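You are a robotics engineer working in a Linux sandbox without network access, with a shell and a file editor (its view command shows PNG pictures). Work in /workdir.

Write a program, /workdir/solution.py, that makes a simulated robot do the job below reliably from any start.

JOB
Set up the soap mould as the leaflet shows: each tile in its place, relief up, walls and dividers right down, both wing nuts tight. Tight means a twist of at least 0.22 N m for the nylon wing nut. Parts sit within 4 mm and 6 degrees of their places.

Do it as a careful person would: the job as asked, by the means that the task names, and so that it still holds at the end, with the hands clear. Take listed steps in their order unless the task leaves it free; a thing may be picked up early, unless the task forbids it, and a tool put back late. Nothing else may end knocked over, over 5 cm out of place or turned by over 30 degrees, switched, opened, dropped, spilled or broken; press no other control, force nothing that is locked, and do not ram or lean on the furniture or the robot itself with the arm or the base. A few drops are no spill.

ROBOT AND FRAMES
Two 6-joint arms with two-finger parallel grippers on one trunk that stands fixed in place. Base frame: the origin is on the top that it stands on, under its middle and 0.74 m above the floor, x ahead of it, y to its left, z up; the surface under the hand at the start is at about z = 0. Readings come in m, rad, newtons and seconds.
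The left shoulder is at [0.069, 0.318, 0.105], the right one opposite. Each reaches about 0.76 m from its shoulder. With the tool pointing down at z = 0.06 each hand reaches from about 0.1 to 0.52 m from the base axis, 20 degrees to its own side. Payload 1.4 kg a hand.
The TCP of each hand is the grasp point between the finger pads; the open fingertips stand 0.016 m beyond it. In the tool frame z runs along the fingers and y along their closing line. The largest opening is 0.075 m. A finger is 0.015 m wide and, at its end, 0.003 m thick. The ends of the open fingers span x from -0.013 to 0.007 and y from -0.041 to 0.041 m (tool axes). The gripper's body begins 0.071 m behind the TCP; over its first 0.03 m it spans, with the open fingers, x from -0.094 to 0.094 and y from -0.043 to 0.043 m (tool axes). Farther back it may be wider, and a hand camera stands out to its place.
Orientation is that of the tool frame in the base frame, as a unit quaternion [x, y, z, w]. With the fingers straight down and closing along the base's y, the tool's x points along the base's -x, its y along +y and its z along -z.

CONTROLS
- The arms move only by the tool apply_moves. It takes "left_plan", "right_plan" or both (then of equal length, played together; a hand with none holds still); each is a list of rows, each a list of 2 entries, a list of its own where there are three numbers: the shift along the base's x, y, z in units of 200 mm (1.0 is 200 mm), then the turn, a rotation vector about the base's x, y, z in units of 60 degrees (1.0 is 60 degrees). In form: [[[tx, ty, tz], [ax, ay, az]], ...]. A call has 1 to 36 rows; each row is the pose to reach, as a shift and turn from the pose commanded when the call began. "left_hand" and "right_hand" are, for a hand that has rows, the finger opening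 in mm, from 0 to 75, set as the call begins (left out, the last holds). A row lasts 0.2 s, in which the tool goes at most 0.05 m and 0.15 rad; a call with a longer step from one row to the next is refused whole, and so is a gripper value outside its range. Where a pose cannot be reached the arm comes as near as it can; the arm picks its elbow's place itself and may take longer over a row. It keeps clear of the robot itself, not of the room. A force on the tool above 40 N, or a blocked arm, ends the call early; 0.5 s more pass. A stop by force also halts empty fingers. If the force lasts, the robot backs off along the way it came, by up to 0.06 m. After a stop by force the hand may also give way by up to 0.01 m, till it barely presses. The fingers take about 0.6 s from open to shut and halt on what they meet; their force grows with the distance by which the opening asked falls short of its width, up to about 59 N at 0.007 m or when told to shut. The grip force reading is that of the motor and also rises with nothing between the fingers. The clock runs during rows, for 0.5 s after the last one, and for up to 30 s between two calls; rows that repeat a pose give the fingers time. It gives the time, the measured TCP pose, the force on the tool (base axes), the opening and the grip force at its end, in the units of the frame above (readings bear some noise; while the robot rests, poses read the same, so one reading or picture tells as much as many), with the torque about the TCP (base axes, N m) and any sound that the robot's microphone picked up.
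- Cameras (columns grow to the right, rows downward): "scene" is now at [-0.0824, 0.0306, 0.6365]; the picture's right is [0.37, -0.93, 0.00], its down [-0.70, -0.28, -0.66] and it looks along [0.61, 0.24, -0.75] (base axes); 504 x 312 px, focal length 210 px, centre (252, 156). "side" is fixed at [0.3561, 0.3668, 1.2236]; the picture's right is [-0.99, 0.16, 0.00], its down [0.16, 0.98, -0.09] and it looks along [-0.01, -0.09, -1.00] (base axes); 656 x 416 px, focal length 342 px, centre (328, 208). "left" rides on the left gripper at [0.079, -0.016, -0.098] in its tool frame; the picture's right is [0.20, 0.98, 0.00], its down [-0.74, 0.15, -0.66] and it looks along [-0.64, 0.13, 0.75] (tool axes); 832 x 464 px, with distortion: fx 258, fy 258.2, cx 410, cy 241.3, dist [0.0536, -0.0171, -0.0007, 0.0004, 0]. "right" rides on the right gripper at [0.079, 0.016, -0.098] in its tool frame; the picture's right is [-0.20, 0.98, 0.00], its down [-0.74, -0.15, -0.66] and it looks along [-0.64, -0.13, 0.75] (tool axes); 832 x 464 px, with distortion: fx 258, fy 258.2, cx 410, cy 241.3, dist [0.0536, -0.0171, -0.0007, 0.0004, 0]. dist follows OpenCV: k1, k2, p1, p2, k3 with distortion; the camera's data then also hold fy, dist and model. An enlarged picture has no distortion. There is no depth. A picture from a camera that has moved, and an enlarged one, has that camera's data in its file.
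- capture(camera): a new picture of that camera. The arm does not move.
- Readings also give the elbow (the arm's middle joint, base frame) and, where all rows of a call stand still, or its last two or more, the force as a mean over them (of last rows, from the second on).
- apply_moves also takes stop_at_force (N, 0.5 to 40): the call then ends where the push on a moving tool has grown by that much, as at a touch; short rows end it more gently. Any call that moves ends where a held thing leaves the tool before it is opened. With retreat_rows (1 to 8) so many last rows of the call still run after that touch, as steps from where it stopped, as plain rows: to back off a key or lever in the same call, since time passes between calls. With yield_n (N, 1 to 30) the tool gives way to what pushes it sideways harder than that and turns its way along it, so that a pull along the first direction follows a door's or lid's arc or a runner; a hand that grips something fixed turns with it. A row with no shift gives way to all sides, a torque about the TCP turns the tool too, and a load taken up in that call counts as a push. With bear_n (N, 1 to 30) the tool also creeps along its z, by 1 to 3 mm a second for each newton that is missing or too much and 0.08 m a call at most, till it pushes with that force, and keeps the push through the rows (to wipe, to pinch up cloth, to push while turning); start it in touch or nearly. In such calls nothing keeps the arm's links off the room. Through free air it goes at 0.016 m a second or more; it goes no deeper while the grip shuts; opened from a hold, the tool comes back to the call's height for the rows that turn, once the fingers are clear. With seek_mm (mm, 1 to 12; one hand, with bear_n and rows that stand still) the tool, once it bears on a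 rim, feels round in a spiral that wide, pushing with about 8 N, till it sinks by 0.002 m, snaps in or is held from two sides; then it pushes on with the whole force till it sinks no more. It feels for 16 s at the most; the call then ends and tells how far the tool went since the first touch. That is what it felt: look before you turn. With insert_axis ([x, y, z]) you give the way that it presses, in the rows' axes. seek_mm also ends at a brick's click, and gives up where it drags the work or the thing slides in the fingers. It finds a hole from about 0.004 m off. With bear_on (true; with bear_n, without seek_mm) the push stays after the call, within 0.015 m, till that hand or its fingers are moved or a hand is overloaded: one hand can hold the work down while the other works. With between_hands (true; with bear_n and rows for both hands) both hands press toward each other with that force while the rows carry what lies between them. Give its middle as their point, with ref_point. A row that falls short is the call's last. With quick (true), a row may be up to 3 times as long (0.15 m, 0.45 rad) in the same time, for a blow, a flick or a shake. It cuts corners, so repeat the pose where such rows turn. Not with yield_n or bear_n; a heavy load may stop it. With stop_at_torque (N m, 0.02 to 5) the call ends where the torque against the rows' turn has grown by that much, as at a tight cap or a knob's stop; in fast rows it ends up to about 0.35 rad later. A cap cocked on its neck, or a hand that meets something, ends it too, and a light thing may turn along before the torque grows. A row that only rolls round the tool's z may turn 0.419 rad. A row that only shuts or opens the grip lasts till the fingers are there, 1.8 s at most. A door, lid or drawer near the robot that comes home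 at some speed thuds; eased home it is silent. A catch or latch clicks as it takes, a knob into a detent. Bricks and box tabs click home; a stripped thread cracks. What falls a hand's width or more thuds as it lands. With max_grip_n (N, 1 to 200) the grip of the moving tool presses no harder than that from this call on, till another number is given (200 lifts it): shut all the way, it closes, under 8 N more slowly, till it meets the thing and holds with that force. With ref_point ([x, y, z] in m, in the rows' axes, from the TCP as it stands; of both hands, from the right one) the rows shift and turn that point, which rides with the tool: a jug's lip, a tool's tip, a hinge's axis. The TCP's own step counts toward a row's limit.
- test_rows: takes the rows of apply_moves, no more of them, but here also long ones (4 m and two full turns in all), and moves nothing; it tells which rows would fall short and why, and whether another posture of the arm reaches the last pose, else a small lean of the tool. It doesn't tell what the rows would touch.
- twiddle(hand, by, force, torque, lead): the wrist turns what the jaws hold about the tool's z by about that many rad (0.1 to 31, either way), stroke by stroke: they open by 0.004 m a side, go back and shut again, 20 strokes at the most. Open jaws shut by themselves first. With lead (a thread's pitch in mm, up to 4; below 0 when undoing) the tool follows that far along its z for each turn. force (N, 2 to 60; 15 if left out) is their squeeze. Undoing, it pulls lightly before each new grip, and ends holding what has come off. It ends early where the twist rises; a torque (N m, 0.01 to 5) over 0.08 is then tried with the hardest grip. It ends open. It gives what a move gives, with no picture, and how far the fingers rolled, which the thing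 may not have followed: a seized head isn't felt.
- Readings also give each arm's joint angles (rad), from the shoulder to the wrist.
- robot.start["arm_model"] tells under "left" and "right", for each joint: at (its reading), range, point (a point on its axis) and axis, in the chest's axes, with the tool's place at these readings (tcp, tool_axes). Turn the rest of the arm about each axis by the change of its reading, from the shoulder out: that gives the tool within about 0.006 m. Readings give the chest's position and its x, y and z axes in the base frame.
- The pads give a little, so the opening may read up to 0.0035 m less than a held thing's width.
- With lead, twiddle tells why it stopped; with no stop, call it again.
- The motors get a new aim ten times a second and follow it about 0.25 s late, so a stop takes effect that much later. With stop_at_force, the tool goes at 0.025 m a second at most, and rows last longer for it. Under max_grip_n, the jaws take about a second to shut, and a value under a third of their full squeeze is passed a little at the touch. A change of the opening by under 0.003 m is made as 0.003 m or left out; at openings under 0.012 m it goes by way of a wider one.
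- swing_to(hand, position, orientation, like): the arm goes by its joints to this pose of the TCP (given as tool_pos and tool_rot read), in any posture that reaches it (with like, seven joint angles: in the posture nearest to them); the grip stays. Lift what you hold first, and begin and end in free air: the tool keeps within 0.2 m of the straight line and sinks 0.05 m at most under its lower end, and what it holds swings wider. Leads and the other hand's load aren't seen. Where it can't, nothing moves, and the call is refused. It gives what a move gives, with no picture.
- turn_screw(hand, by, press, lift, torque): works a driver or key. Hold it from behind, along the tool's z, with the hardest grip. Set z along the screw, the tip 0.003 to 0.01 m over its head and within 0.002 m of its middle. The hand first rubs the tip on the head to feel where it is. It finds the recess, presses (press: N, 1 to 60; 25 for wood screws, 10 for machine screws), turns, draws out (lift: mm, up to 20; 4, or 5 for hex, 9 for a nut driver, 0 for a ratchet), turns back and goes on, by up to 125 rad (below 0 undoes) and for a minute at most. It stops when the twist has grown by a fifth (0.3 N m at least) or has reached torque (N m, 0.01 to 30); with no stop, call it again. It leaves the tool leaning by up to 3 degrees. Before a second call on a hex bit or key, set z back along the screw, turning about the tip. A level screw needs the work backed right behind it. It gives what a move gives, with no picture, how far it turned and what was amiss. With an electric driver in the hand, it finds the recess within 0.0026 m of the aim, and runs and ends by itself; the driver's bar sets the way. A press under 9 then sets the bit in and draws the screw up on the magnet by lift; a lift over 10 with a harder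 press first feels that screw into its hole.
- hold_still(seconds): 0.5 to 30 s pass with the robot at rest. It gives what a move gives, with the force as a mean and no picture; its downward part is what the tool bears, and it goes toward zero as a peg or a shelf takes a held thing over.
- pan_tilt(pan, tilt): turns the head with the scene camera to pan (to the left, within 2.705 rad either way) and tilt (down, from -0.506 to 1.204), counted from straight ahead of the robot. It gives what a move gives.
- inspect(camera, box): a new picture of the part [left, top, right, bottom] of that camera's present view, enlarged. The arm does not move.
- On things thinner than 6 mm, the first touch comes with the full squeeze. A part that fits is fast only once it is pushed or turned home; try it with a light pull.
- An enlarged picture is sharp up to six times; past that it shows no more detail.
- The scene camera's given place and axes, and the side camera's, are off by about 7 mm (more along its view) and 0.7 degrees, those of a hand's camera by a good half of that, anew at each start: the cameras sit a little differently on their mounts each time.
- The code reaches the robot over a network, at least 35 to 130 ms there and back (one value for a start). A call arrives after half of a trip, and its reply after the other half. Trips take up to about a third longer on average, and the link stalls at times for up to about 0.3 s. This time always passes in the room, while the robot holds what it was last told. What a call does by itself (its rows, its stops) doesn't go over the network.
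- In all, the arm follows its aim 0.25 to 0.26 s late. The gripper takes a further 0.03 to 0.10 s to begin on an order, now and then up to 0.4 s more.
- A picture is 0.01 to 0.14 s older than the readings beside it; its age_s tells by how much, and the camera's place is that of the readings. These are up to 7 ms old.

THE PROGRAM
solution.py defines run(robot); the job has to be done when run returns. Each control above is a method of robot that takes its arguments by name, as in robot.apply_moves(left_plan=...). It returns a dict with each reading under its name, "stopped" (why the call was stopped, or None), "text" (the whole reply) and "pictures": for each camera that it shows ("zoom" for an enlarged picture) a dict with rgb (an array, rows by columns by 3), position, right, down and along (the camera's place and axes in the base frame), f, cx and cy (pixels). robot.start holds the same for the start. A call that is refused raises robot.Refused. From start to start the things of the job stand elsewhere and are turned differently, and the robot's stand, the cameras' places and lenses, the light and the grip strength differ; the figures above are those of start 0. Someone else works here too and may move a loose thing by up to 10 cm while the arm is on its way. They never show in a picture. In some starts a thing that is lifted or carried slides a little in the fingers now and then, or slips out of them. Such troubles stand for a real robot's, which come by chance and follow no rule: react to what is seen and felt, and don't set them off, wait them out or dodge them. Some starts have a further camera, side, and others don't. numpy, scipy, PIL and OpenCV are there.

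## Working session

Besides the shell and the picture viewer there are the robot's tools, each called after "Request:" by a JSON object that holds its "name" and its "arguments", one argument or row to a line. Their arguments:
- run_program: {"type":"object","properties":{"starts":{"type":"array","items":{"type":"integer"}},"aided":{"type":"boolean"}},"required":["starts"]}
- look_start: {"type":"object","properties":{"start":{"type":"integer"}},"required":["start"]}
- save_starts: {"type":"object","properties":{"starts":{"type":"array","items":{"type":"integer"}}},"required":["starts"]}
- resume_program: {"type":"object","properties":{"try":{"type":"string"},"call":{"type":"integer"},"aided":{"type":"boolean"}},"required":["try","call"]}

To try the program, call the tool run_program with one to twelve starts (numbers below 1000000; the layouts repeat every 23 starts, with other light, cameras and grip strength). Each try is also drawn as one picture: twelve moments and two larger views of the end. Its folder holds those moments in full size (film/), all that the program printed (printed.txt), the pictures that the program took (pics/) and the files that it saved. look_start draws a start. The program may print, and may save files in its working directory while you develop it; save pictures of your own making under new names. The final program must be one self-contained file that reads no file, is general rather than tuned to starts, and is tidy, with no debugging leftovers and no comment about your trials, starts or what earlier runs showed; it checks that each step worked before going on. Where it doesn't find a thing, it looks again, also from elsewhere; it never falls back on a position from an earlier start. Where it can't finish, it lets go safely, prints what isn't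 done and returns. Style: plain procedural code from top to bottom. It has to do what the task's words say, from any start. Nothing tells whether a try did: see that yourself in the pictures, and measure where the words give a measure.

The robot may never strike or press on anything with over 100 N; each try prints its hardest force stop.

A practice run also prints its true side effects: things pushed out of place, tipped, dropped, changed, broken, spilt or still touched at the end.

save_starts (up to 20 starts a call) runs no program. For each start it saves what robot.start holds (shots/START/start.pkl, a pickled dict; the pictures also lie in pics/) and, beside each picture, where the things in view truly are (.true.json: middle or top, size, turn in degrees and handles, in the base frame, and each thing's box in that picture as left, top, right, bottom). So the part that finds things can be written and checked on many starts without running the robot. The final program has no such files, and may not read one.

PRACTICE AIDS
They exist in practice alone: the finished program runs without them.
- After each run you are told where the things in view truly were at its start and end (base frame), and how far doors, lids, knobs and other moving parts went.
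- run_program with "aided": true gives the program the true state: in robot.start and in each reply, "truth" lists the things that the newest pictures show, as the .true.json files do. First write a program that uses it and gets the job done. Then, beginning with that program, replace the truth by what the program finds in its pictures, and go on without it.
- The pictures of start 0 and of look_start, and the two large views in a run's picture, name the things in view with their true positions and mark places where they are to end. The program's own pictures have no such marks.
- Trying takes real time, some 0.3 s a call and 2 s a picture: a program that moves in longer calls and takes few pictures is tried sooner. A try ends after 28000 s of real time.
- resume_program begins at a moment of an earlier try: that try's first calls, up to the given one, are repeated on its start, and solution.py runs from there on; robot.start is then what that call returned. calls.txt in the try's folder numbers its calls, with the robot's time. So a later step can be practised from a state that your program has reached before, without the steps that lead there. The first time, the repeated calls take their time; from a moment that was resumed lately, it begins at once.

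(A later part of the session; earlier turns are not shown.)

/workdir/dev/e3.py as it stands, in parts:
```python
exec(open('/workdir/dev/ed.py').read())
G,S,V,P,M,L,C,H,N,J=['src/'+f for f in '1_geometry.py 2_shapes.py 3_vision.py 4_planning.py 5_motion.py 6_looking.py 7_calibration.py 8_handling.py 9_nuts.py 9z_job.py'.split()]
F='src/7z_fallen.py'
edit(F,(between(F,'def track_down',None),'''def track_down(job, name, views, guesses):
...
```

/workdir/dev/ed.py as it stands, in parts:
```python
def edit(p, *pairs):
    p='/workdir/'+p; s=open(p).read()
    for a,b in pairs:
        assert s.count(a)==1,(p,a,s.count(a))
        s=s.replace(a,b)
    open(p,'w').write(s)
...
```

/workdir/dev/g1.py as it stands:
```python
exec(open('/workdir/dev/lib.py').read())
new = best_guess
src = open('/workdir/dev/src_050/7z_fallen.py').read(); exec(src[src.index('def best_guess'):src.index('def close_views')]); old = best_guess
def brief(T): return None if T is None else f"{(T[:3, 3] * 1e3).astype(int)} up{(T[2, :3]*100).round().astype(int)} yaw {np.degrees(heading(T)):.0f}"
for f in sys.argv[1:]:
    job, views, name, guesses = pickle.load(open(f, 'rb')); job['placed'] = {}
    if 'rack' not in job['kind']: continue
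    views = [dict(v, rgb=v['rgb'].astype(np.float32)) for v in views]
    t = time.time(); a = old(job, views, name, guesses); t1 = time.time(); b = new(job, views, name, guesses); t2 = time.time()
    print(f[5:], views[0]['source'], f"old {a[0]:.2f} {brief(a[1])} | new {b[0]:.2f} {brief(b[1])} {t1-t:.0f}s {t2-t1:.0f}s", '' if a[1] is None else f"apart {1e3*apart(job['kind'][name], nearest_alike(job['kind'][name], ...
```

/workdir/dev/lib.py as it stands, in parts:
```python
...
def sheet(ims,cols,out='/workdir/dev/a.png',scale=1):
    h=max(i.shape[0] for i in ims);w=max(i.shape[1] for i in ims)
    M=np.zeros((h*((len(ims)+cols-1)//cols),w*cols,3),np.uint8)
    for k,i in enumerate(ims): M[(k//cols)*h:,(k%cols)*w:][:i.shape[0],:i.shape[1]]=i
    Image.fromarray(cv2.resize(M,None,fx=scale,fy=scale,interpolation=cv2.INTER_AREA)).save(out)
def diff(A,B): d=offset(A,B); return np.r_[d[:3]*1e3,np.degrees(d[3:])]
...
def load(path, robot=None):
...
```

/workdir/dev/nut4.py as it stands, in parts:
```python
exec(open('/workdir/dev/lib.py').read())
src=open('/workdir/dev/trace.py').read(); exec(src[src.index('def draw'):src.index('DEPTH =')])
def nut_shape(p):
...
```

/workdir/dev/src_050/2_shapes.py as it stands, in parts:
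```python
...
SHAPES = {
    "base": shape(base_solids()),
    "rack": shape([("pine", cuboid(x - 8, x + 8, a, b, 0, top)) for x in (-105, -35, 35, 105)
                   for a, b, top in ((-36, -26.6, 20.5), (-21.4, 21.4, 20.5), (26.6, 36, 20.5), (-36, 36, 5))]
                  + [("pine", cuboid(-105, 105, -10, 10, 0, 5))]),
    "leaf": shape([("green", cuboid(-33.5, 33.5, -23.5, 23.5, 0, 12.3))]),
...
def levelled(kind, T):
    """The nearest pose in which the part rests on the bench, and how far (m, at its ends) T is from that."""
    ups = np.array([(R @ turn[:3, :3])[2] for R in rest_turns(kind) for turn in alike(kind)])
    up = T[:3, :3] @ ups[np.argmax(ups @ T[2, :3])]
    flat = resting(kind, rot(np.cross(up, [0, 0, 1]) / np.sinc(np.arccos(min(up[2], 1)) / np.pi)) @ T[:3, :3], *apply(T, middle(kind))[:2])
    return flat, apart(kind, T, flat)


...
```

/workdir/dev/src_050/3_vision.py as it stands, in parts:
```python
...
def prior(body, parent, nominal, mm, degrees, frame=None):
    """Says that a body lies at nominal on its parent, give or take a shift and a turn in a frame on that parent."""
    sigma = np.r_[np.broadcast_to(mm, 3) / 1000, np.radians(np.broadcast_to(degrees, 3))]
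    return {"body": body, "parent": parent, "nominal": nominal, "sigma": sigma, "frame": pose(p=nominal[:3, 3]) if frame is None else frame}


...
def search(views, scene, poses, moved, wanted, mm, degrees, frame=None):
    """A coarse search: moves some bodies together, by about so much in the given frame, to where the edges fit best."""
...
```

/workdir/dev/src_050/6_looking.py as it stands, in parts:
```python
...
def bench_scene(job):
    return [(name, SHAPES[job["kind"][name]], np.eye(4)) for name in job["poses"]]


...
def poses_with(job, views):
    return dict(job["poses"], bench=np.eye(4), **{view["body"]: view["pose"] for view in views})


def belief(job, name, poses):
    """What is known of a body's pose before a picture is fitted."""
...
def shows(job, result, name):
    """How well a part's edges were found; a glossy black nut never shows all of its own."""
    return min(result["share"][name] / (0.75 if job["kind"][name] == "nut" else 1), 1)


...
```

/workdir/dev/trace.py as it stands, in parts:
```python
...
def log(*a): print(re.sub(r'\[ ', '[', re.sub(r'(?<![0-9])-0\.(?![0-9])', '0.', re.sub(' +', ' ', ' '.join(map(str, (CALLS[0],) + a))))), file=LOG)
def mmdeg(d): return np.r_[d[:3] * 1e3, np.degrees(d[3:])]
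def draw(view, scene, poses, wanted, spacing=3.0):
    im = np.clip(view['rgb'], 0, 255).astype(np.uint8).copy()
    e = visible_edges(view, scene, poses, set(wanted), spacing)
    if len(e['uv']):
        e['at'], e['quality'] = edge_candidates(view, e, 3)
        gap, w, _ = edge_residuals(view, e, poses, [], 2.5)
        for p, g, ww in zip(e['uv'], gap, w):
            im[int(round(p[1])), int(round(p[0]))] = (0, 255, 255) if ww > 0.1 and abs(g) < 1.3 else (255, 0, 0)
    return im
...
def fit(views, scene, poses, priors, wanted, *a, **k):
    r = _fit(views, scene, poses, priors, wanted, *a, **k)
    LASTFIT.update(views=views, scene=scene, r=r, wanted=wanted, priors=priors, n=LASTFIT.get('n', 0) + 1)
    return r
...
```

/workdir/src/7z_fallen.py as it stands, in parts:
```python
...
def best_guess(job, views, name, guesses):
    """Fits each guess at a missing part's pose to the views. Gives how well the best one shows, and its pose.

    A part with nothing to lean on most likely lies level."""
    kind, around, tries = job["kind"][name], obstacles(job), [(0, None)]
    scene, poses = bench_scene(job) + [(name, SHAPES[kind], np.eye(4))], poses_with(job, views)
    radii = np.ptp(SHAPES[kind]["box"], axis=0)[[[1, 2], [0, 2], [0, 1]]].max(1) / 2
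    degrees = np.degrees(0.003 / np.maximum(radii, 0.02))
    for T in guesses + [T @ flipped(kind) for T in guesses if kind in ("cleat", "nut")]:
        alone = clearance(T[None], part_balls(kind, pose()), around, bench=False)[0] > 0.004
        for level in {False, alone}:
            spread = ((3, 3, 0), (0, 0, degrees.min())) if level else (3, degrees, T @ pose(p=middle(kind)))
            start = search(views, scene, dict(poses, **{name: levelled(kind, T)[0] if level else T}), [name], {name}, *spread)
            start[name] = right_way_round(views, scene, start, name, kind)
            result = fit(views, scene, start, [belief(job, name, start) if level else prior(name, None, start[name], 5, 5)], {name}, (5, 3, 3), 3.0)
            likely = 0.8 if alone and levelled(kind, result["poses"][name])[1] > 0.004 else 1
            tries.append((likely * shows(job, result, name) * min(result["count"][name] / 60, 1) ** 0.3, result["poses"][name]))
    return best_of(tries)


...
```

```bash
cd /workdir; timeout 570 python dev/g1.py runs/04[4-9]*/guess_*.pkl runs/05*/guess_*.pkl 2>&1 | cut -c1-190
```

```text
044_start69/guess_0262_flow.pkl head old 0.99 [316 -65   1] up[  0   1 100] yaw 168 | new 0.99 [317 -65   0] up[  0   0 100] yaw 168 1s 1s apart 2.2
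044_start69/guess_0266_flow.pkl right old 0.99 [317 -65   0] up[  0   0 100] yaw 168 | new 0.99 [317 -65   0] up[  0   0 100] yaw 168 1s 1s apart 0.0
044_start69/guess_0266_nut .pkl head old 1.00 [510 129   7] up[ -3 100   1] yaw -27 | new 1.00 [510 129   7] up[ -3 100   1] yaw -27 1s 2s apart 0.0
044_start69/guess_0271_nut .pkl head old 1.00 [476 301   7] up[  3 100  -3] yaw -131 | new 1.00 [476 301   7] up[  3 100  -3] yaw -131 1s 2s apart 0.0
044_start69/guess_0275_clea.pkl head old 0.96 [212 737   0] up[ -1   1 100] yaw 141 | new 0.96 [212 737   0] up[ -1   1 100] yaw 141 1s 2s apart 0.0
044_start69/guess_0275_nut .pkl left old 1.00 [480 302   8] up[  1 100   1] yaw -132 | new 1.00 [480 302   8] up[  1 100   1] yaw -132 1s 2s apart 0.0
044_start69/guess_0279_clea.pkl left old 0.80 [210 738   1] up[  0   0 100] yaw 141 | new 0.80 [210 738   1] up[  0   0 100] yaw 141 2s 4s apart 0.0
044_start69/guess_1133_nut .pkl head old 0.86 [192 523   6] up[ 10 -99   2] yaw 111 | new 0.86 [192 523   6] up[ 10 -99   2] yaw 111 1s 1s apart 0.0
044_start69/guess_1137_nut .pkl left old 1.00 [193 522   7] up[  -3 -100    1] yaw 104 | new 1.00 [193 522   7] up[  -3 -100    1] yaw 104 1s 1s apart 0.0
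044_start69/guess_1170_nut .pkl head old 1.00 [193 523   6] up[  4 100   4] yaw -73 | new 1.00 [193 523   6] up[  4 100   4] yaw -73 1s 2s apart 0.0
044_start69/guess_1175_nut .pkl left old 1.00 [193 522   7] up[  2 100   1] yaw -75 | new 1.00 [193 522   7] up[  2 100   1] yaw -75 0s 1s apart 0.0
044_start69/guess_1427_nut .pkl head old 0.89 [188 561   8] up[  3 100   9] yaw -70 | new 0.90 [188 563   7] up[  4 100   0] yaw -69 1s 2s apart 3.3
044_start69/guess_1432_nut .pkl left old 1.00 [188 564   7] up[  1 100   2] yaw -70 | new 1.00 [188 564   7] up[  1 100   2] yaw -70 1s 2s apart 0.0
044_start69/guess_1464_nut .pkl head old 0.91 [189 564   4] up[  -4 -100    4] yaw 111 | new 0.91 [189 564   4] up[  -4 -100    4] yaw 111 2s 2s apart 0.0
044_start69/guess_1469_nut .pkl left old 1.00 [188 563   7] up[  -2 -100    2] yaw 110 | new 1.00 [188 563   7] up[  -2 -100    2] yaw 110 0s 1s apart 0.0
044_start70/guess_0459_clea.pkl head old 0.91 [215 452   1] up[  1   0 100] yaw 67 | new 0.91 [215 452   1] up[  1   0 100] yaw 67 1s 2s apart 0.0
044_start70/guess_0463_clea.pkl left old 0.66 [219 454  -2] up[  3  -2 100] yaw 65 | new 0.68 [219 452   0] up[  0   0 100] yaw 65 1s 2s apart 5.0
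044_start72/guess_0241_flow.pkl head old 0.96 [ 387 -160    0] up[  1   1 100] yaw -96 | new 0.96 [ 387 -160    0] up[  1   1 100] yaw -96 1s 1s apart 0.0
044_start72/guess_0245_flow.pkl right old 0.95 [ 386 -160    0] up[  0   0 100] yaw -96 | new 0.95 [ 386 -160    0] up[  0   0 100] yaw -96 1s 2s apart 0.0
044_start72/guess_0245_shor.pkl head old 0.67 [435 576   4] up[ -2 -10 100] yaw -179 | new 0.83 [437 576   0] up[  0   0 100] yaw -178 1s 1s apart 8.2
044_start72/guess_0250_shor.pkl head old 0.61 [295 573   8] up[ 6 20 98] yaw -0 | new 0.66 [296 570   0] up[  0   0 100] yaw 2 1s 1s apart 14.8
044_start72/guess_0254_shor.pkl left old 0.85 [292 566   4] up[  0   1 100] yaw 2 | new 0.68 [292 566   4] up[  0   1 100] yaw 2 1s 2s apart 0.0
044_start72/guess_0369_bloc.pkl head old 0.98 [186  20   0] up[  0   1 100] yaw 170 | new 0.98 [185  20   0] up[  0   0 100] yaw 170 1s 1s apart 1.5
044_start72/guess_0373_bloc.pkl left old 0.97 [185  21   0] up[  0   0 100] yaw 170 | new 0.97 [185  20   0] up[  0   0 100] yaw 170 1s 1s apart 0.5
044_start72/guess_0597_clea.pkl head old 0.79 [436 706   0] up[  3   0 100] yaw 71 | new 0.79 [436 706   0] up[  3   0 100] yaw 71 1s 2s apart 0.0
044_start72/guess_0602_clea.pkl left old 0.42 [436 706  -2] up[  3  -1 100] yaw 70 | new 0.42 [436 706  -2] up[  3  -1 100] yaw 70 1s 2s apart 0.0
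044_start72/guess_0606_clea.pkl left old 0.76 [437 706   0] up[  1   0 100] yaw 70 | new 0.77 [436 705   0] up[  0   0 100] yaw 70 2s 3s apart 0.3
044_start72/guess_0833_nut .pkl head old 1.00 [421 306   5] up[  5 100   3] yaw -111 | new 1.00 [421 306   5] up[  5 100   3] yaw -111 1s 1s apart 0.0
044_start72/guess_0837_nut .pkl left old 0.88 [420 305   5] up[  2 100  -1] yaw -112 | new 0.90 [418 305   7] up[  4 100  -2] yaw -113 1s 2s apart 2.8
044_start76/guess_0208_sun .pkl head old 0.98 [ 430 -284    0] up[ -1   0 100] yaw 63 | new 0.98 [ 430 -284    0] up[ -1   0 100] yaw 63 0s 1s apart 0.0
044_start76/guess_0212_sun .pkl right old 0.98 [ 432 -283   -1] up[  0  -1 100] yaw 63 | new 0.98 [ 431 -283    0] up[  0   0 100] yaw 63 1s 2s apart 0.5
044_start88/guess_0437_shor.pkl head old 0.79 [466 561   4] up[ -1   2 100] yaw -2 | new 0.79 [466 561   4] up[ -1   2 100] yaw -2 1s 1s apart 0.0
044_start88/guess_0442_shor.pkl head old 0.86 [325 567   4] up[  1   4 100] yaw -3 | new 0.86 [325 567   4] up[  1   4 100] yaw -3 1s 1s apart 0.0
044_start88/guess_0446_shor.pkl left old 0.88 [325 565   5] up[  1   1 100] yaw -3 | new 0.88 [325 565   5] up[  1   1 100] yaw -3 1s 1s apart 0.0
044_start88/guess_0570_clea.pkl head old 0.87 [473 682   0] up[ -1   0 100] yaw 40 | new 0.87 [473 682   0] up[ -1   0 100] yaw 40 1s 2s apart 0.0
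044_start88/guess_0575_clea.pkl left old 0.50 [474 684   4] up[  0  -1 100] yaw 39 | new 0.52 [474 684   0] up[  0   0 100] yaw 39 3s 5s apart 5.1
044_start88/guess_0607_clea.pkl head old 0.77 [390 442  33] up[-70   8 -71] yaw -141 | new 0.77 [390 442  33] up[-70   8 -71] yaw -141 1s 1s apart 0.0
044_start88/guess_0611_clea.pkl left old 0.66 [391 447  11] up[ 1 15 99] yaw 47 | new 0.66 [391 447  11] up[ 1 15 99] yaw 47 3s 3s apart 0.0
045_start101/guess_0117_sun .pkl head old 0.93 [ 504 -270   -1] up[  0   0 100] yaw 3 | new 0.93 [ 502 -269    0] up[  0   0 100] yaw -177 1s 1s apart 2.2
045_start101/guess_0121_sun .pkl right old 0.91 [ 503 -269    0] up[  0   0 100] yaw 3 | new 0.91 [ 503 -269    0] up[  0   0 100] yaw 3 1s 1s apart 0.1
045_start101/guess_0574_bloc.pkl head old 0.93 [349 478   2] up[  0   1 100] yaw -143 | new 0.93 [349 478   2] up[  0   1 100] yaw -143 1s 1s apart 0.0
045_start101/guess_0579_bloc.pkl left old 0.97 [351 480   0] up[  0   0 100] yaw -142 | new 0.97 [351 480   0] up[  0   0 100] yaw -142 1s 2s apart 0.3
045_start101/guess_0836_bloc.pkl head old 0.90 [349 479   2] up[  0   1 100] yaw -151 | new 0.90 [349 479   2] up[  0   1 100] yaw -151 1s 1s apart 0.0
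045_start101/guess_0841_bloc.pkl left old 0.97 [351 481   0] up[  0   0 100] yaw -151 | new 0.97 [351 481   0] up[  0   0 100] yaw -151 1s 2s apart 0.1
045_start101/guess_1065_nut .pkl head old 1.00 [435 -39   6] up[  4 100  -2] yaw -140 | new 1.00 [435 -39   6] up[  4 100  -2] yaw -140 3s 3s apart 0.0
045_start101/guess_1069_nut .pkl right old 1.00 [435 -39   5] up[  2 100   1] yaw -140 | new 1.00 [435 -39   5] up[  2 100   1] yaw -140 2s 2s apart 0.0
045_start52/guess_0273_shor.pkl head old 0.91 [259 355  10] up[  0   3 100] yaw -1 | new 0.91 [259 355  10] up[  0   3 100] yaw -1 1s 0s apart 0.0
045_start52/guess_0277_nut .pkl head old 1.00 [433 -25   8] up[  1 100  -7] yaw 128 | new 1.00 [433 -25   8] up[  1 100  -7] yaw 128 1s 1s apart 0.0
045_start52/guess_0277_shor.pkl right old 0.89 [263 360   3] up[  1   1 100] yaw -2 | new 0.89 [263 360   3] up[  1   1 100] yaw -2 1s 1s apart 0.0
045_start52/guess_0281_nut .pkl right old 1.00 [434 -26   7] up[ -1 100  -4] yaw 127 | new 1.00 [434 -26   7] up[ -1 100  -4] yaw 127 1s 2s apart 0.0
045_start54/guess_0538_nut .pkl head old 1.00 [ 275 -408    7] up[  4 100   0] yaw 152 | new 1.00 [ 275 -408    7] up[  4 100   0] yaw 152 1s 1s apart 0.0
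045_start54/guess_0542_nut .pkl right old 0.94 [ 270 -407   12] up[  8 100   6] yaw 151 | new 0.76 [ 270 -407   12] up[  8 100   6] yaw 151 1s 1s apart 0.0
045_start54/guess_0567_nut .pkl head old 1.00 [ 275 -409    7] up[  3 100   1] yaw 152 | new 1.00 [ 275 -409    7] up[  3 100   1] yaw 152 1s 1s apart 0.0
045_start54/guess_0571_nut .pkl right old 1.00 [ 272 -407   11] up[  5 100   1] yaw 152 | new 1.00 [ 275 -408    7] up[  3 100   3] yaw 151 1s 1s apart 5.0
045_start54/guess_0871_nut .pkl head old 1.00 [384 167   6] up[ -1 100   9] yaw -5 | new 1.00 [384 167   6] up[ -1 100   9] yaw -5 1s 1s apart 0.0
045_start54/guess_0875_nut .pkl left old 1.00 [385 168   7] up[ -2 100  -1] yaw -4 | new 1.00 [385 168   7] up[ -2 100  -1] yaw -4 1s 2s apart 0.0
045_start94/guess_0140_flow.pkl head old 0.96 [ 330 -396    0] up[  0  -1 100] yaw 146 | new 0.97 [ 330 -396    0] up[  0   0 100] yaw -33 0s 0s apart 1.0
045_start94/guess_0144_flow.pkl right old 0.90 [ 330 -396    0] up[ -1   0 100] yaw 147 | new 0.90 [ 330 -396    0] up[ -1   0 100] yaw 147 0s 0s apart 0.0
045_start94/guess_0144_nut .pkl head old 1.00 [508 -28   7] up[  1 100   7] yaw 58 | new 1.00 [508 -28   7] up[  1 100   7] yaw 58 1s 1s apart 0.0
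045_start94/guess_0148_nut .pkl right old 1.00 [509 -27   6] up[ -2 100   1] yaw 57 | new 1.00 [509 -27   6] up[ -2 100   1] yaw 57 1s 2s apart 0.0
045_start94/guess_0850_nut .pkl head old 0.86 [ 217 -428    6] up[  2 100   7] yaw 148 | new 0.86 [ 217 -428    6] up[  2 100   7] yaw 148 1s 1s apart 0.0
045_start94/guess_0854_nut .pkl right old 1.00 [ 219 -429    4] up[  1 100   2] yaw 147 | new 1.00 [ 219 -429    4] up[  1 100   2] yaw 147 0s 1s apart 0.0
045_start94/guess_0877_nut .pkl head old 0.86 [ 217 -428    7] up[ -2 100   7] yaw 149 | new 0.86 [ 218 -429    7] up[  2 100   0] yaw 148 1s 1s apart 2.2
045_start94/guess_0881_nut .pkl right old 1.00 [ 212 -425   15] up[  8 100   0] yaw 148 | new 0.84 [ 217 -428    7] up[  4 100   2] yaw 150 1s 1s apart 10.8
045_start96/guess_0122_sun .pkl head old 0.98 [ 417 -174   -2] up[  0  -1 100] yaw 161 | new 0.98 [ 415 -173    0] up[  0   0 100] yaw 161 1s 1s apart 3.3
045_start96/guess_0126_leaf.pkl head old 0.98 [ 533 -204   -2] up[  1   0 100] yaw -6 | new 0.98 [ 530 -203    0] up[  0   0 100] yaw -6 1s 1s apart 4.6
045_start96/guess_0126_sun .pkl right old 0.97 [ 415 -173    0] up[  0   0 100] yaw -19 | new 0.97 [ 415 -173    0] up[  0   0 100] yaw -19 1s 1s apart 0.0
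045_start96/guess_0130_leaf.pkl right old 0.95 [ 531 -203    0] up[  0   0 100] yaw -6 | new 0.95 [ 531 -203    0] up[  0   0 100] yaw -6 1s 1s apart 0.0
045_start96/guess_0130_nut .pkl head old 1.00 [495 -19   5] up[ -8 100  -2] yaw 66 | new 1.00 [492 -18   7] up[ -9 100   0] yaw 65 1s 1s apart 3.7
045_start96/guess_0134_nut .pkl head old 0.38 [509 -14   8] up[-11 -99   2] yaw 64 | new 0.38 [509 -14   8] up[-11 -99   2] yaw 64 1s 1s apart 0.0
045_start96/guess_0139_nut .pkl left old 1.00 [ 491 -104    6] up[  2 100   0] yaw 166 | new 1.00 [ 491 -104    6] up[  2 100   0] yaw 166 1s 1s apart 0.0
045_start96/guess_0472_shor.pkl head old 0.96 [483 343   3] up[  0  -2 100] yaw 174 | new 0.96 [483 343   3] up[  0  -2 100] yaw 174 1s 1s apart 0.0
045_start96/guess_0476_shor.pkl left old 0.91 [479 341   7] up[  1  -2 100] yaw 174 | new 0.91 [479 341   7] up[  1  -2 100] yaw 174 1s 1s apart 0.0
045_start96/guess_0573_clea.pkl head old 0.94 [302 508  23] up[   2   -3 -100] yaw 56 | new 0.94 [302 508  23] up[   2   -3 -100] yaw 56 1s 2s apart 0.0
045_start96/guess_0578_clea.pkl left old 0.77 [303 509  23] up[   1   -1 -100] yaw 54 | new 0.81 [303 509  23] up[   0    0 -100] yaw 54 2s 4s apart 1.3
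045_start96/guess_0851_nut .pkl head old 1.00 [ 376 -163    6] up[  5 100   1] yaw 97 | new 1.00 [ 376 -163    6] up[  5 100   1] yaw 97 1s 1s apart 0.0
045_start96/guess_0855_nut .pkl right old 1.00 [ 374 -163    8] up[ -2 100  -7] yaw 93 | new 1.00 [ 374 -163    8] up[ -2 100  -7] yaw 93 1s 2s apart 0.0
045_start96/guess_0890_nut .pkl head old 1.00 [ 311 -189    8] up[ -2 100  -6] yaw 27 | new 1.00 [ 311 -190    7] up[  0 100   0] yaw 28 1s 1s apart 1.8
045_start96/guess_0894_nut .pkl right old 1.00 [ 309 -190    8] up[ -3 100   1] yaw 28 | new 1.00 [ 309 -190    8] up[ -3 100   1] yaw 28 1s 1s apart 0.0
045_start96/guess_0917_nut .pkl head old 1.00 [ 313 -190    5] up[ -3 100   2] yaw 27 | new 1.00 [ 311 -190    7] up[  0 100   0] yaw 27 1s 1s apart 3.5
045_start96/guess_0921_nut .pkl right old 1.00 [ 309 -191    8] up[ -3 100   1] yaw 28 | new 1.00 [ 309 -191    8] up[ -3 100   1] yaw 28 1s 2s apart 0.0
045_start97/guess_0447_shor.pkl head old 0.53 [610  38   8] up[11 99  2] yaw -0 | new 0.51 [611  38   2] up[  0 100   0] yaw -0 1s 1s apart 12.9
045_start97/guess_0452_shor.pkl left old 0.22 [619  39  -5] up[  4 100   2] yaw -1 | new 0.21 [612  36   1] up[  0 100   0] yaw -0 1s 2s apart 13.0
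045_start97/guess_0456_shor.pkl left old 0.36 [614  30   7] up[ -5 100  -2] yaw -1 | new 0.29 [614  30   7] up[ -5 100  -2] yaw -1 1s 1s apart 0.0
045_start97/guess_0480_shor.pkl head old 0.53 [611 -12   5] up[   7 -100   -3] yaw -1 | new 0.51 [610  38   2] up[  0 100   0] yaw -0 1s 1s apart 52.3
045_start97/guess_0485_shor.pkl left old 0.13 [601  34  17] up[ 9 98 20] yaw -8 | new 0.12 [746  -8  49] up[-97 -17  15] yaw -167 1s 1s apart 197.4
045_start97/guess_0509_shor.pkl head old 0.49 [609 -11   7] up[   7 -100    0] yaw -0 | new 0.49 [611  37   2] up[  0 100   0] yaw -1 1s 1s apart 53.7
045_start97/guess_0514_shor.pkl left old 0.27 [607  42   6] up[ -2 100  -1] yaw 1 | new 0.21 [607  42   6] up[ -2 100  -1] yaw 1 1s 1s apart 0.0
045_start97/guess_0538_shor.pkl head old 0.53 [611  38   7] up[11 99  1] yaw -0 | new 0.51 [611  38   2] up[  0 100   0] yaw -1 1s 1s apart 11.9
045_start97/guess_0543_shor.pkl left old 0.22 [609  34  11] up[  6 100   2] yaw -1 | new 0.17 [609  34  11] up[  6 100   2] yaw -1 1s 2s apart 0.0
045_start97/guess_0547_shor.pkl left old 0.17 [610  35   0] up[ -4 100  -2] yaw 1 | new 0.15 [610  36   1] up[  0 100   0] yaw 1 1s 1s apart 5.9
045_start97/guess_0571_shor.pkl head old 0.55 [611  36   9] up[16 99  6] yaw -3 | new 0.52 [609 -13   2] up[   0 -100    0] yaw -2 1s 1s apart 55.7
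045_start97/guess_0576_shor.pkl left old 0.25 [610  36   5] up[  0 100   1] yaw -0 | new 0.25 [610  36   5] up[  0 100   1] yaw -0 1s 2s apart 0.0
045_start97/guess_0581_shor.pkl right old 0.36 [608  32  27] up[  3  86 -50] yaw -3 | new 0.36 [608  32  27] up[  3  86 -50] yaw -3 1s 2s apart 0.0
045_start97/guess_0605_shor.pkl head old 0.54 [609 -12   9] up[ 12 -99  -3] yaw -2 | new 0.49 [611  37   2] up[  0 100   0] yaw -1 1s 1s apart 53.5
045_start97/guess_0610_shor.pkl left old 0.24 [615  37   7] up[16 99 -4] yaw 2 | new 0.19 [615  37   7] up[16 99 -4] yaw 2 1s 1s apart 0.0
045_start97/guess_0634_shor.pkl head old 0.52 [610 -12   8] up[ 10 -99  -4] yaw -1 | new 0.50 [610 -11   2] up[   0 -100    0] yaw -0 1s 1s apart 12.2
045_start97/guess_0639_shor.pkl left old 0.13 [658  38  -4] up[-1 98 19] yaw -2 | new 0.20 [808 -36   2] up[   0 -100    0] yaw 163 1s 1s apart 172.5
045_start97/guess_0643_shor.pkl left old 0.18 [613  40   7] up[15 99  3] yaw -2 | new 0.17 [613  -9   1] up[   3 -100    2] yaw 1 1s 1s apart 55.5
045_start97/guess_0667_shor.pkl head old 0.52 [609  37  10] up[13 99  3] yaw -1 | new 0.53 [611  37   2] up[  0 100   0] yaw -1 1s 1s apart 17.0
045_start97/guess_0672_shor.pkl left old 0.14 [609  32   8] up[11 99 11] yaw -5 | new 0.11 [610  42   3] up[  1 100   2] yaw -1 1s 1s apart 21.2
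045_start97/guess_0677_shor.pkl right old 0.43 [660  37  13] up[  1  97 -23] yaw -1 | new 0.43 [660  37  13] up[  1  97 -23] yaw -1 1s 1s apart 0.0
045_start97/guess_0701_shor.pkl head old 0.54 [610  36   9] up[16 98  7] yaw -3 | new 0.53 [611  37   2] up[  0 100   0] yaw -1 1s 1s apart 20.8
045_start97/guess_0706_shor.pkl left old 0.13 [609  40   3] up[  1 100   3] yaw -1 | new 0.13 [609  40   3] up[  1 100   3] yaw -1 1s 1s apart 0.0
045_start97/guess_0710_shor.pkl left old 0.31 [577 -10  53] up[-94  34   0] yaw -170 | new 0.26 [564 -10  57] up[-99  11  -7] yaw -150 1s 2s apart 27.0
045_start97/guess_0734_shor.pkl head old 0.53 [612 -11   5] up[   8 -100   -1] yaw 0 | new 0.52 [610 -11   2] up[   0 -100    0] yaw -0 1s 1s apart 7.7
045_start97/guess_0739_shor.pkl left old 0.13 [614  33   8] up[21 98  0] yaw 0 | new 0.12 [667   0  51] up[-94 -29  21] yaw -165 1s 2s apart 98.7
045_start97/guess_0744_shor.pkl right old 0.46 [606  -8   0] up[  -8 -100    3] yaw 2 | new 0.45 [606  -8   0] up[  -8 -100    3] yaw 2 1s 1s apart 0.4
045_start97/guess_0768_shor.pkl head old 0.52 [611  38   7] up[ 10 100   1] yaw -0 | new 0.53 [611  38   2] up[  0 100   0] yaw -0 1s 1s apart 11.0
045_start97/guess_0773_shor.pkl left old 0.11 [610  37   7] up[  8 100   2] yaw -1 | new 0.12 [739 -24   2] up[   0 -100    0] yaw 161 1s 2s apart 149.4
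045_start97/guess_0777_shor.pkl left old 0.22 [619 197  49] up[-99 -16   5] yaw 148 | new 0.22 [619 197  49] up[-99 -16   5] yaw 148 1s 1s apart 0.0
045_start97/guess_0801_shor.pkl head old 0.53 [610  38   8] up[13 99  3] yaw -1 | new 0.54 [611  37   2] up[   0 -100    0] yaw 179 1s 1s apart 14.7
045_start97/guess_0806_shor.pkl left old 0.40 [611  35  13] up[-19 -98   2] yaw 179 | new 0.32 [611  35  13] up[-19 -98   2] yaw 179 1s 2s apart 0.0
045_start97/guess_0810_shor.pkl left old 0.40 [612  31  13] up[-13 -99  -2] yaw -178 | new 0.39 [608 -18   4] up[  -1 -100    2] yaw 2 1s 1s apart 54.1
045_start97/guess_0834_shor.pkl head old 0.49 [610  36   9] up[14 99  5] yaw -2 | new 0.50 [611  37   2] up[  0 100   0] yaw -1 1s 1s apart 17.8
045_start97/guess_0839_shor.pkl left old 0.25 [609  38   2] up[ -5 100   0] yaw -0 | new 0.25 [609  38   2] up[ -5 100   0] yaw -0 1s 2s apart 0.0
049_start101/guess_0460_bloc.pkl head old 0.92 [348 478   3] up[  0   1 100] yaw -143 | new 0.92 [348 478   3] up[  0   1 100] yaw -143 1s 1s apart 0.0
049_start101/guess_0465_bloc.pkl left old 0.96 [350 481   0] up[  0  -1 100] yaw -142 | new 0.97 [350 481   0] up[  0   0 100] yaw -142 1s 1s apart 0.9
049_start101/guess_0575_bloc.pkl head old 0.94 [351 479   0] up[  0   0 100] yaw 37 | new 0.95 [352 480   0] up[  0   0 100] yaw 37 1s 1s apart 1.3
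049_start101/guess_0579_bloc.pkl left old 0.98 [352 480   0] up[  0   0 100] yaw 37 | new 0.98 [352 480   0] up[  0   0 100] yaw 37 1s 2s apart 0.2
049_start101/guess_0764_clea.pkl head old 0.79 [494 558   0] up[ -3   1 100] yaw -124 | new 0.79 [494 558   0] up[ -3   1 100] yaw -124 1s 2s apart 0.0
049_start101/guess_0768_clea.pkl left old 0.75 [498 564  -1] up[54  3 84] yaw 57 | new 0.60 [498 564  -1] up[54  3 84] yaw 57 2s 3s apart 0.0
049_start101/guess_0786_clea.pkl head old 0.96 [505 568  11] up[-100    0    4] yaw 63 | new 0.98 [502 566  14] up[-100    0    0] yaw 85 1s 1s apart 6.1
049_start101/guess_0790_clea.pkl left old 0.79 [502 564  16] up[-100    0    2] yaw 50 | new 0.81 [502 565  15] up[-100    0    1] yaw 52 2s 5s apart 1.1
Traceback (most recent call last):
  File "/workdir/dev/g1.py", line 6, in <module>
    job, views, name, guesses = pickle.load(open(f, 'rb')); job['placed'] = {}
                                            ~~~~^^^^^^^^^
FileNotFoundError: [Errno 2] No such file or directory: 'runs/05*/guess_*.pkl'
```

```bash
cd /workdir; cat > dev/g2.py <<'EOF'
exec(open('/workdir/dev/lib.py').read())
src=open('/workdir/dev/trace.py').read(); exec(src[src.index('def draw'):src.index('DEPTH =')])
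job, views, name, guesses = pickle.load(open(sys.argv[1], 'rb')); job['placed'] = {}
views = [dict(v, rgb=v['rgb'].astype(np.float32)) for v in views]
kind=job['kind'][name]; scene, poses = bench_scene(job) + [(name, SHAPES[kind], np.eye(4))], poses_with(job, views)
T=levelled(kind,guesses[0])[0]
start = search(views, scene, dict(poses, **{name: T}), [name], {name}, (3,3,0),(0,0,2))
r=fit(views, scene, start, [belief(job, name, start)], {name}, (5, 3, 3), 3.0)
print(r['share'],r['count'],diff(r['poses'][name],T))
r2=fit(views, scene, start, [prior(name,None,start[name],5,5)], {name}, (5, 3, 3), 3.0)
print(r2['share'],r2['count'],diff(r2['poses'][name],T))
sheet([draw(v,scene,q['poses'],{name}) for q in (r,r2) for v in views],2)
EOF
python dev/g2.py runs/049_start101/guess_0768_clea.pkl
```

```text
{'cleat 1': np.float64(0.5785239594263728)} {'cleat 1': 686} [ 0.76  0.53 -0.56  0.4  -0.17  0.19]
{'cleat 1': np.float64(0.5867208672086721)} {'cleat 1': 704} [ 2.05  0.48 -0.76  1.57  0.29  2.01]
```

View /workdir/dev/a.png

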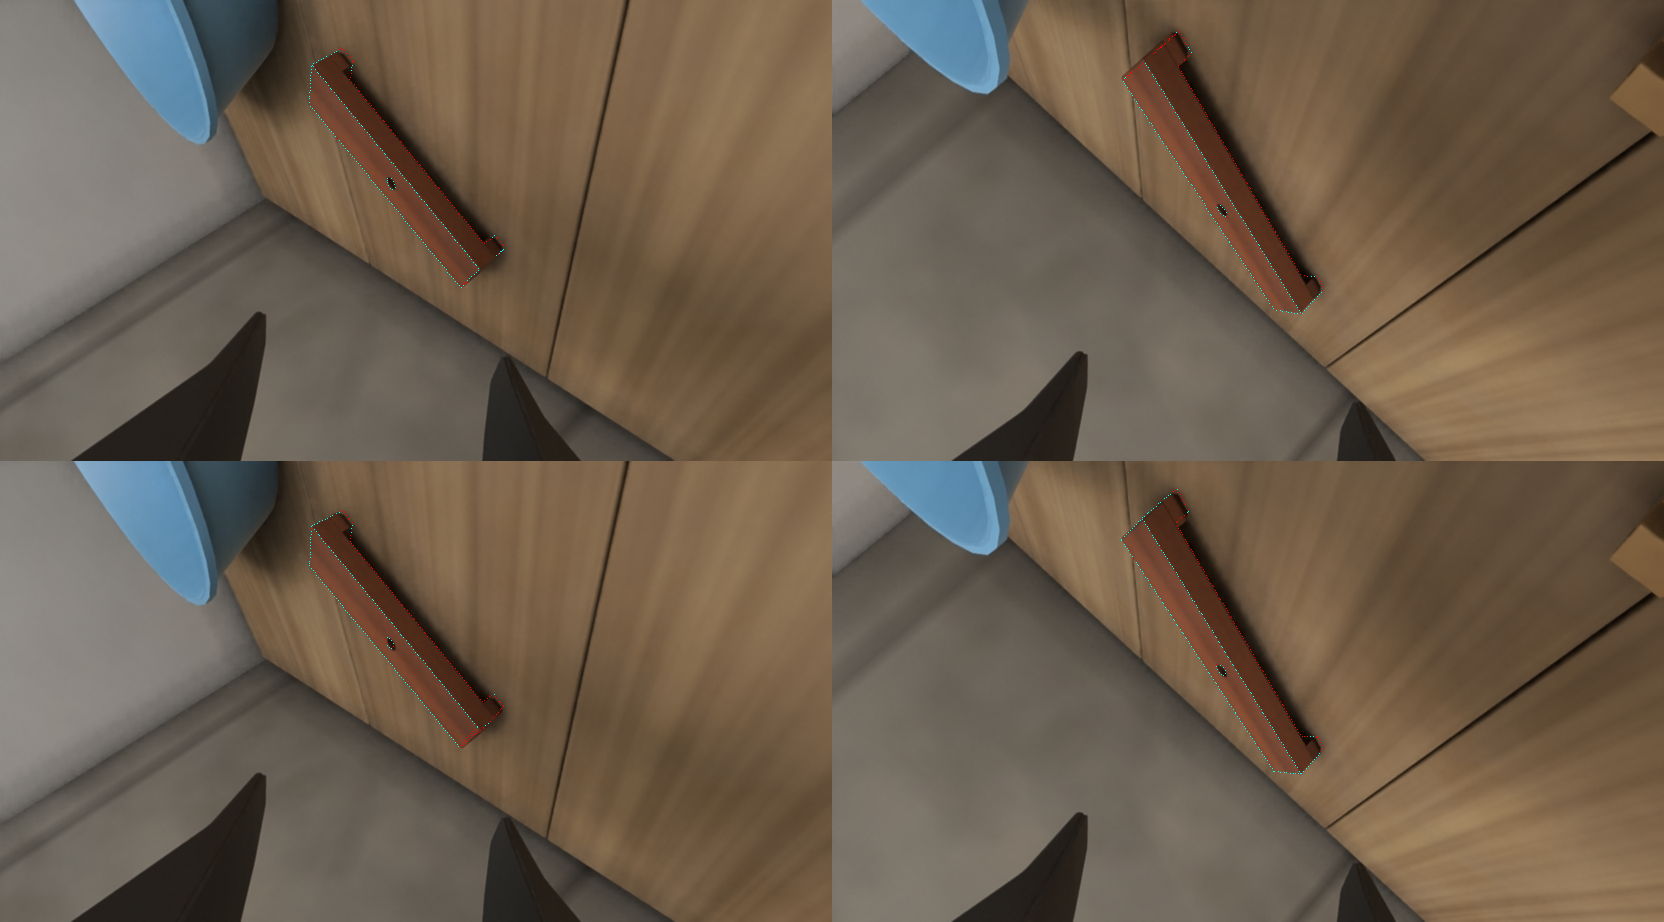

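```bash
cd /workdir; cat > /tmp/e.py <<'EOF'
exec(open('/workdir/dev/ed.py').read())
edit('src/6_looking.py',
('''    """How well a part's edges were found; a glossy black nut never shows all of its own."""
    return min(result["share"][name] / (0.75 if job["kind"][name] == "nut" else 1), 1)''',
'''    """How well a part's edges were found. A glossy black nut never shows all of its own, nor does a cleat over its shadow."""
    return min(result["share"][name] / {"nut": 0.75, "cleat": 0.88}.get(job["kind"][name], 1), 1)'''))
edit('src/7z_fallen.py', ('likely = 0.8 if alone and levelled(kind, result["poses"][name])[1] > 0.004 else 1',
 'likely = 1 - alone * np.clip(40 * levelled(kind, result["poses"][name])[1] - 0.1, 0, 0.3)'))
EOF
python /tmp/e.py; python dev/g1.py runs/049*/guess_07*.pkl runs/044*/guess_*clea.pkl runs/044_start72/guess*shor.pkl runs/045_start54/guess_05*.pkl 2>&1 | cut -c1-190; dev/build.sh
```

```text
049_start101/guess_0764_clea.pkl head old 0.90 [494 558   0] up[ -3   1 100] yaw -124 | new 0.90 [494 558   0] up[ -3   1 100] yaw -124 1s 2s apart 0.0
049_start101/guess_0768_clea.pkl left old 0.85 [498 564  -1] up[54  3 84] yaw 57 | new 0.66 [493 557   0] up[ -1   0 100] yaw -124 2s 3s apart 17.8
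049_start101/guess_0786_clea.pkl head old 1.00 [505 568  11] up[-100    0    4] yaw 63 | new 1.00 [502 567  14] up[-100    0    0] yaw -1 1s 1s apart 6.8
049_start101/guess_0790_clea.pkl left old 0.90 [502 564  16] up[-100    0    2] yaw 50 | new 0.93 [502 565  15] up[-100    0    1] yaw 52 2s 5s apart 1.1
044_start69/guess_0275_clea.pkl head old 1.00 [212 737   0] up[ -1   1 100] yaw 141 | new 1.00 [212 737   0] up[ -1   1 100] yaw 141 1s 2s apart 0.0
044_start69/guess_0279_clea.pkl left old 0.91 [210 738   1] up[  0   0 100] yaw 141 | new 0.91 [210 738   1] up[  0   0 100] yaw 141 2s 4s apart 0.0
044_start70/guess_0459_clea.pkl head old 1.00 [215 452   1] up[  1   0 100] yaw 67 | new 1.00 [215 452   1] up[  1   0 100] yaw 67 1s 2s apart 0.0
044_start70/guess_0463_clea.pkl left old 0.75 [219 454  -2] up[  3  -2 100] yaw 65 | new 0.77 [219 452   0] up[  0   0 100] yaw 65 1s 2s apart 5.0
044_start72/guess_0597_clea.pkl head old 0.90 [436 706   0] up[  3   0 100] yaw 71 | new 0.90 [436 706   0] up[  3   0 100] yaw 71 1s 2s apart 0.0
044_start72/guess_0602_clea.pkl left old 0.48 [436 706  -2] up[  3  -1 100] yaw 70 | new 0.48 [434 704   0] up[  0   0 100] yaw 71 1s 2s apart 5.7
044_start72/guess_0606_clea.pkl left old 0.86 [437 706   0] up[  1   0 100] yaw 70 | new 0.87 [436 705   0] up[  0   0 100] yaw 70 2s 3s apart 0.3
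044_start88/guess_0570_clea.pkl head old 0.98 [473 682   0] up[ -1   0 100] yaw 40 | new 0.98 [473 682   0] up[ -1   0 100] yaw 40 1s 2s apart 0.0
044_start88/guess_0575_clea.pkl left old 0.56 [474 684   4] up[  0  -1 100] yaw 39 | new 0.59 [474 684   0] up[  0   0 100] yaw 39 3s 5s apart 5.1
044_start88/guess_0607_clea.pkl head old 0.87 [390 442  33] up[-70   8 -71] yaw -141 | new 0.87 [390 442  33] up[-70   8 -71] yaw -141 1s 1s apart 0.0
044_start88/guess_0611_clea.pkl left old 0.74 [391 447  11] up[ 1 15 99] yaw 47 | new 0.74 [391 447  11] up[ 1 15 99] yaw 47 3s 3s apart 0.0
044_start72/guess_0245_shor.pkl head old 0.67 [435 576   4] up[ -2 -10 100] yaw -179 | new 0.83 [437 576   0] up[  0   0 100] yaw -178 1s 1s apart 8.2
044_start72/guess_0250_shor.pkl head old 0.61 [295 573   8] up[ 6 20 98] yaw -0 | new 0.66 [296 570   0] up[  0   0 100] yaw 2 1s 1s apart 14.8
044_start72/guess_0254_shor.pkl left old 0.85 [292 566   4] up[  0   1 100] yaw 2 | new 0.76 [292 566   4] up[  0   1 100] yaw 2 1s 2s apart 0.0
045_start54/guess_0538_nut .pkl head old 1.00 [ 275 -408    7] up[  4 100   0] yaw 152 | new 1.00 [ 275 -408    7] up[  4 100   0] yaw 152 1s 2s apart 0.0
045_start54/guess_0542_nut .pkl right old 0.94 [ 270 -407   12] up[  8 100   6] yaw 151 | new 0.74 [ 270 -407   12] up[  8 100   6] yaw 151 1s 1s apart 0.0
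045_start54/guess_0567_nut .pkl head old 1.00 [ 275 -409    7] up[  3 100   1] yaw 152 | new 1.00 [ 275 -409    7] up[  3 100   1] yaw 152 2s 2s apart 0.0
045_start54/guess_0571_nut .pkl right old 1.00 [ 272 -407   11] up[  5 100   1] yaw 152 | new 1.00 [ 275 -408    7] up[  3 100   3] yaw 151 1s 1s apart 5.0
2676 solution.py
```

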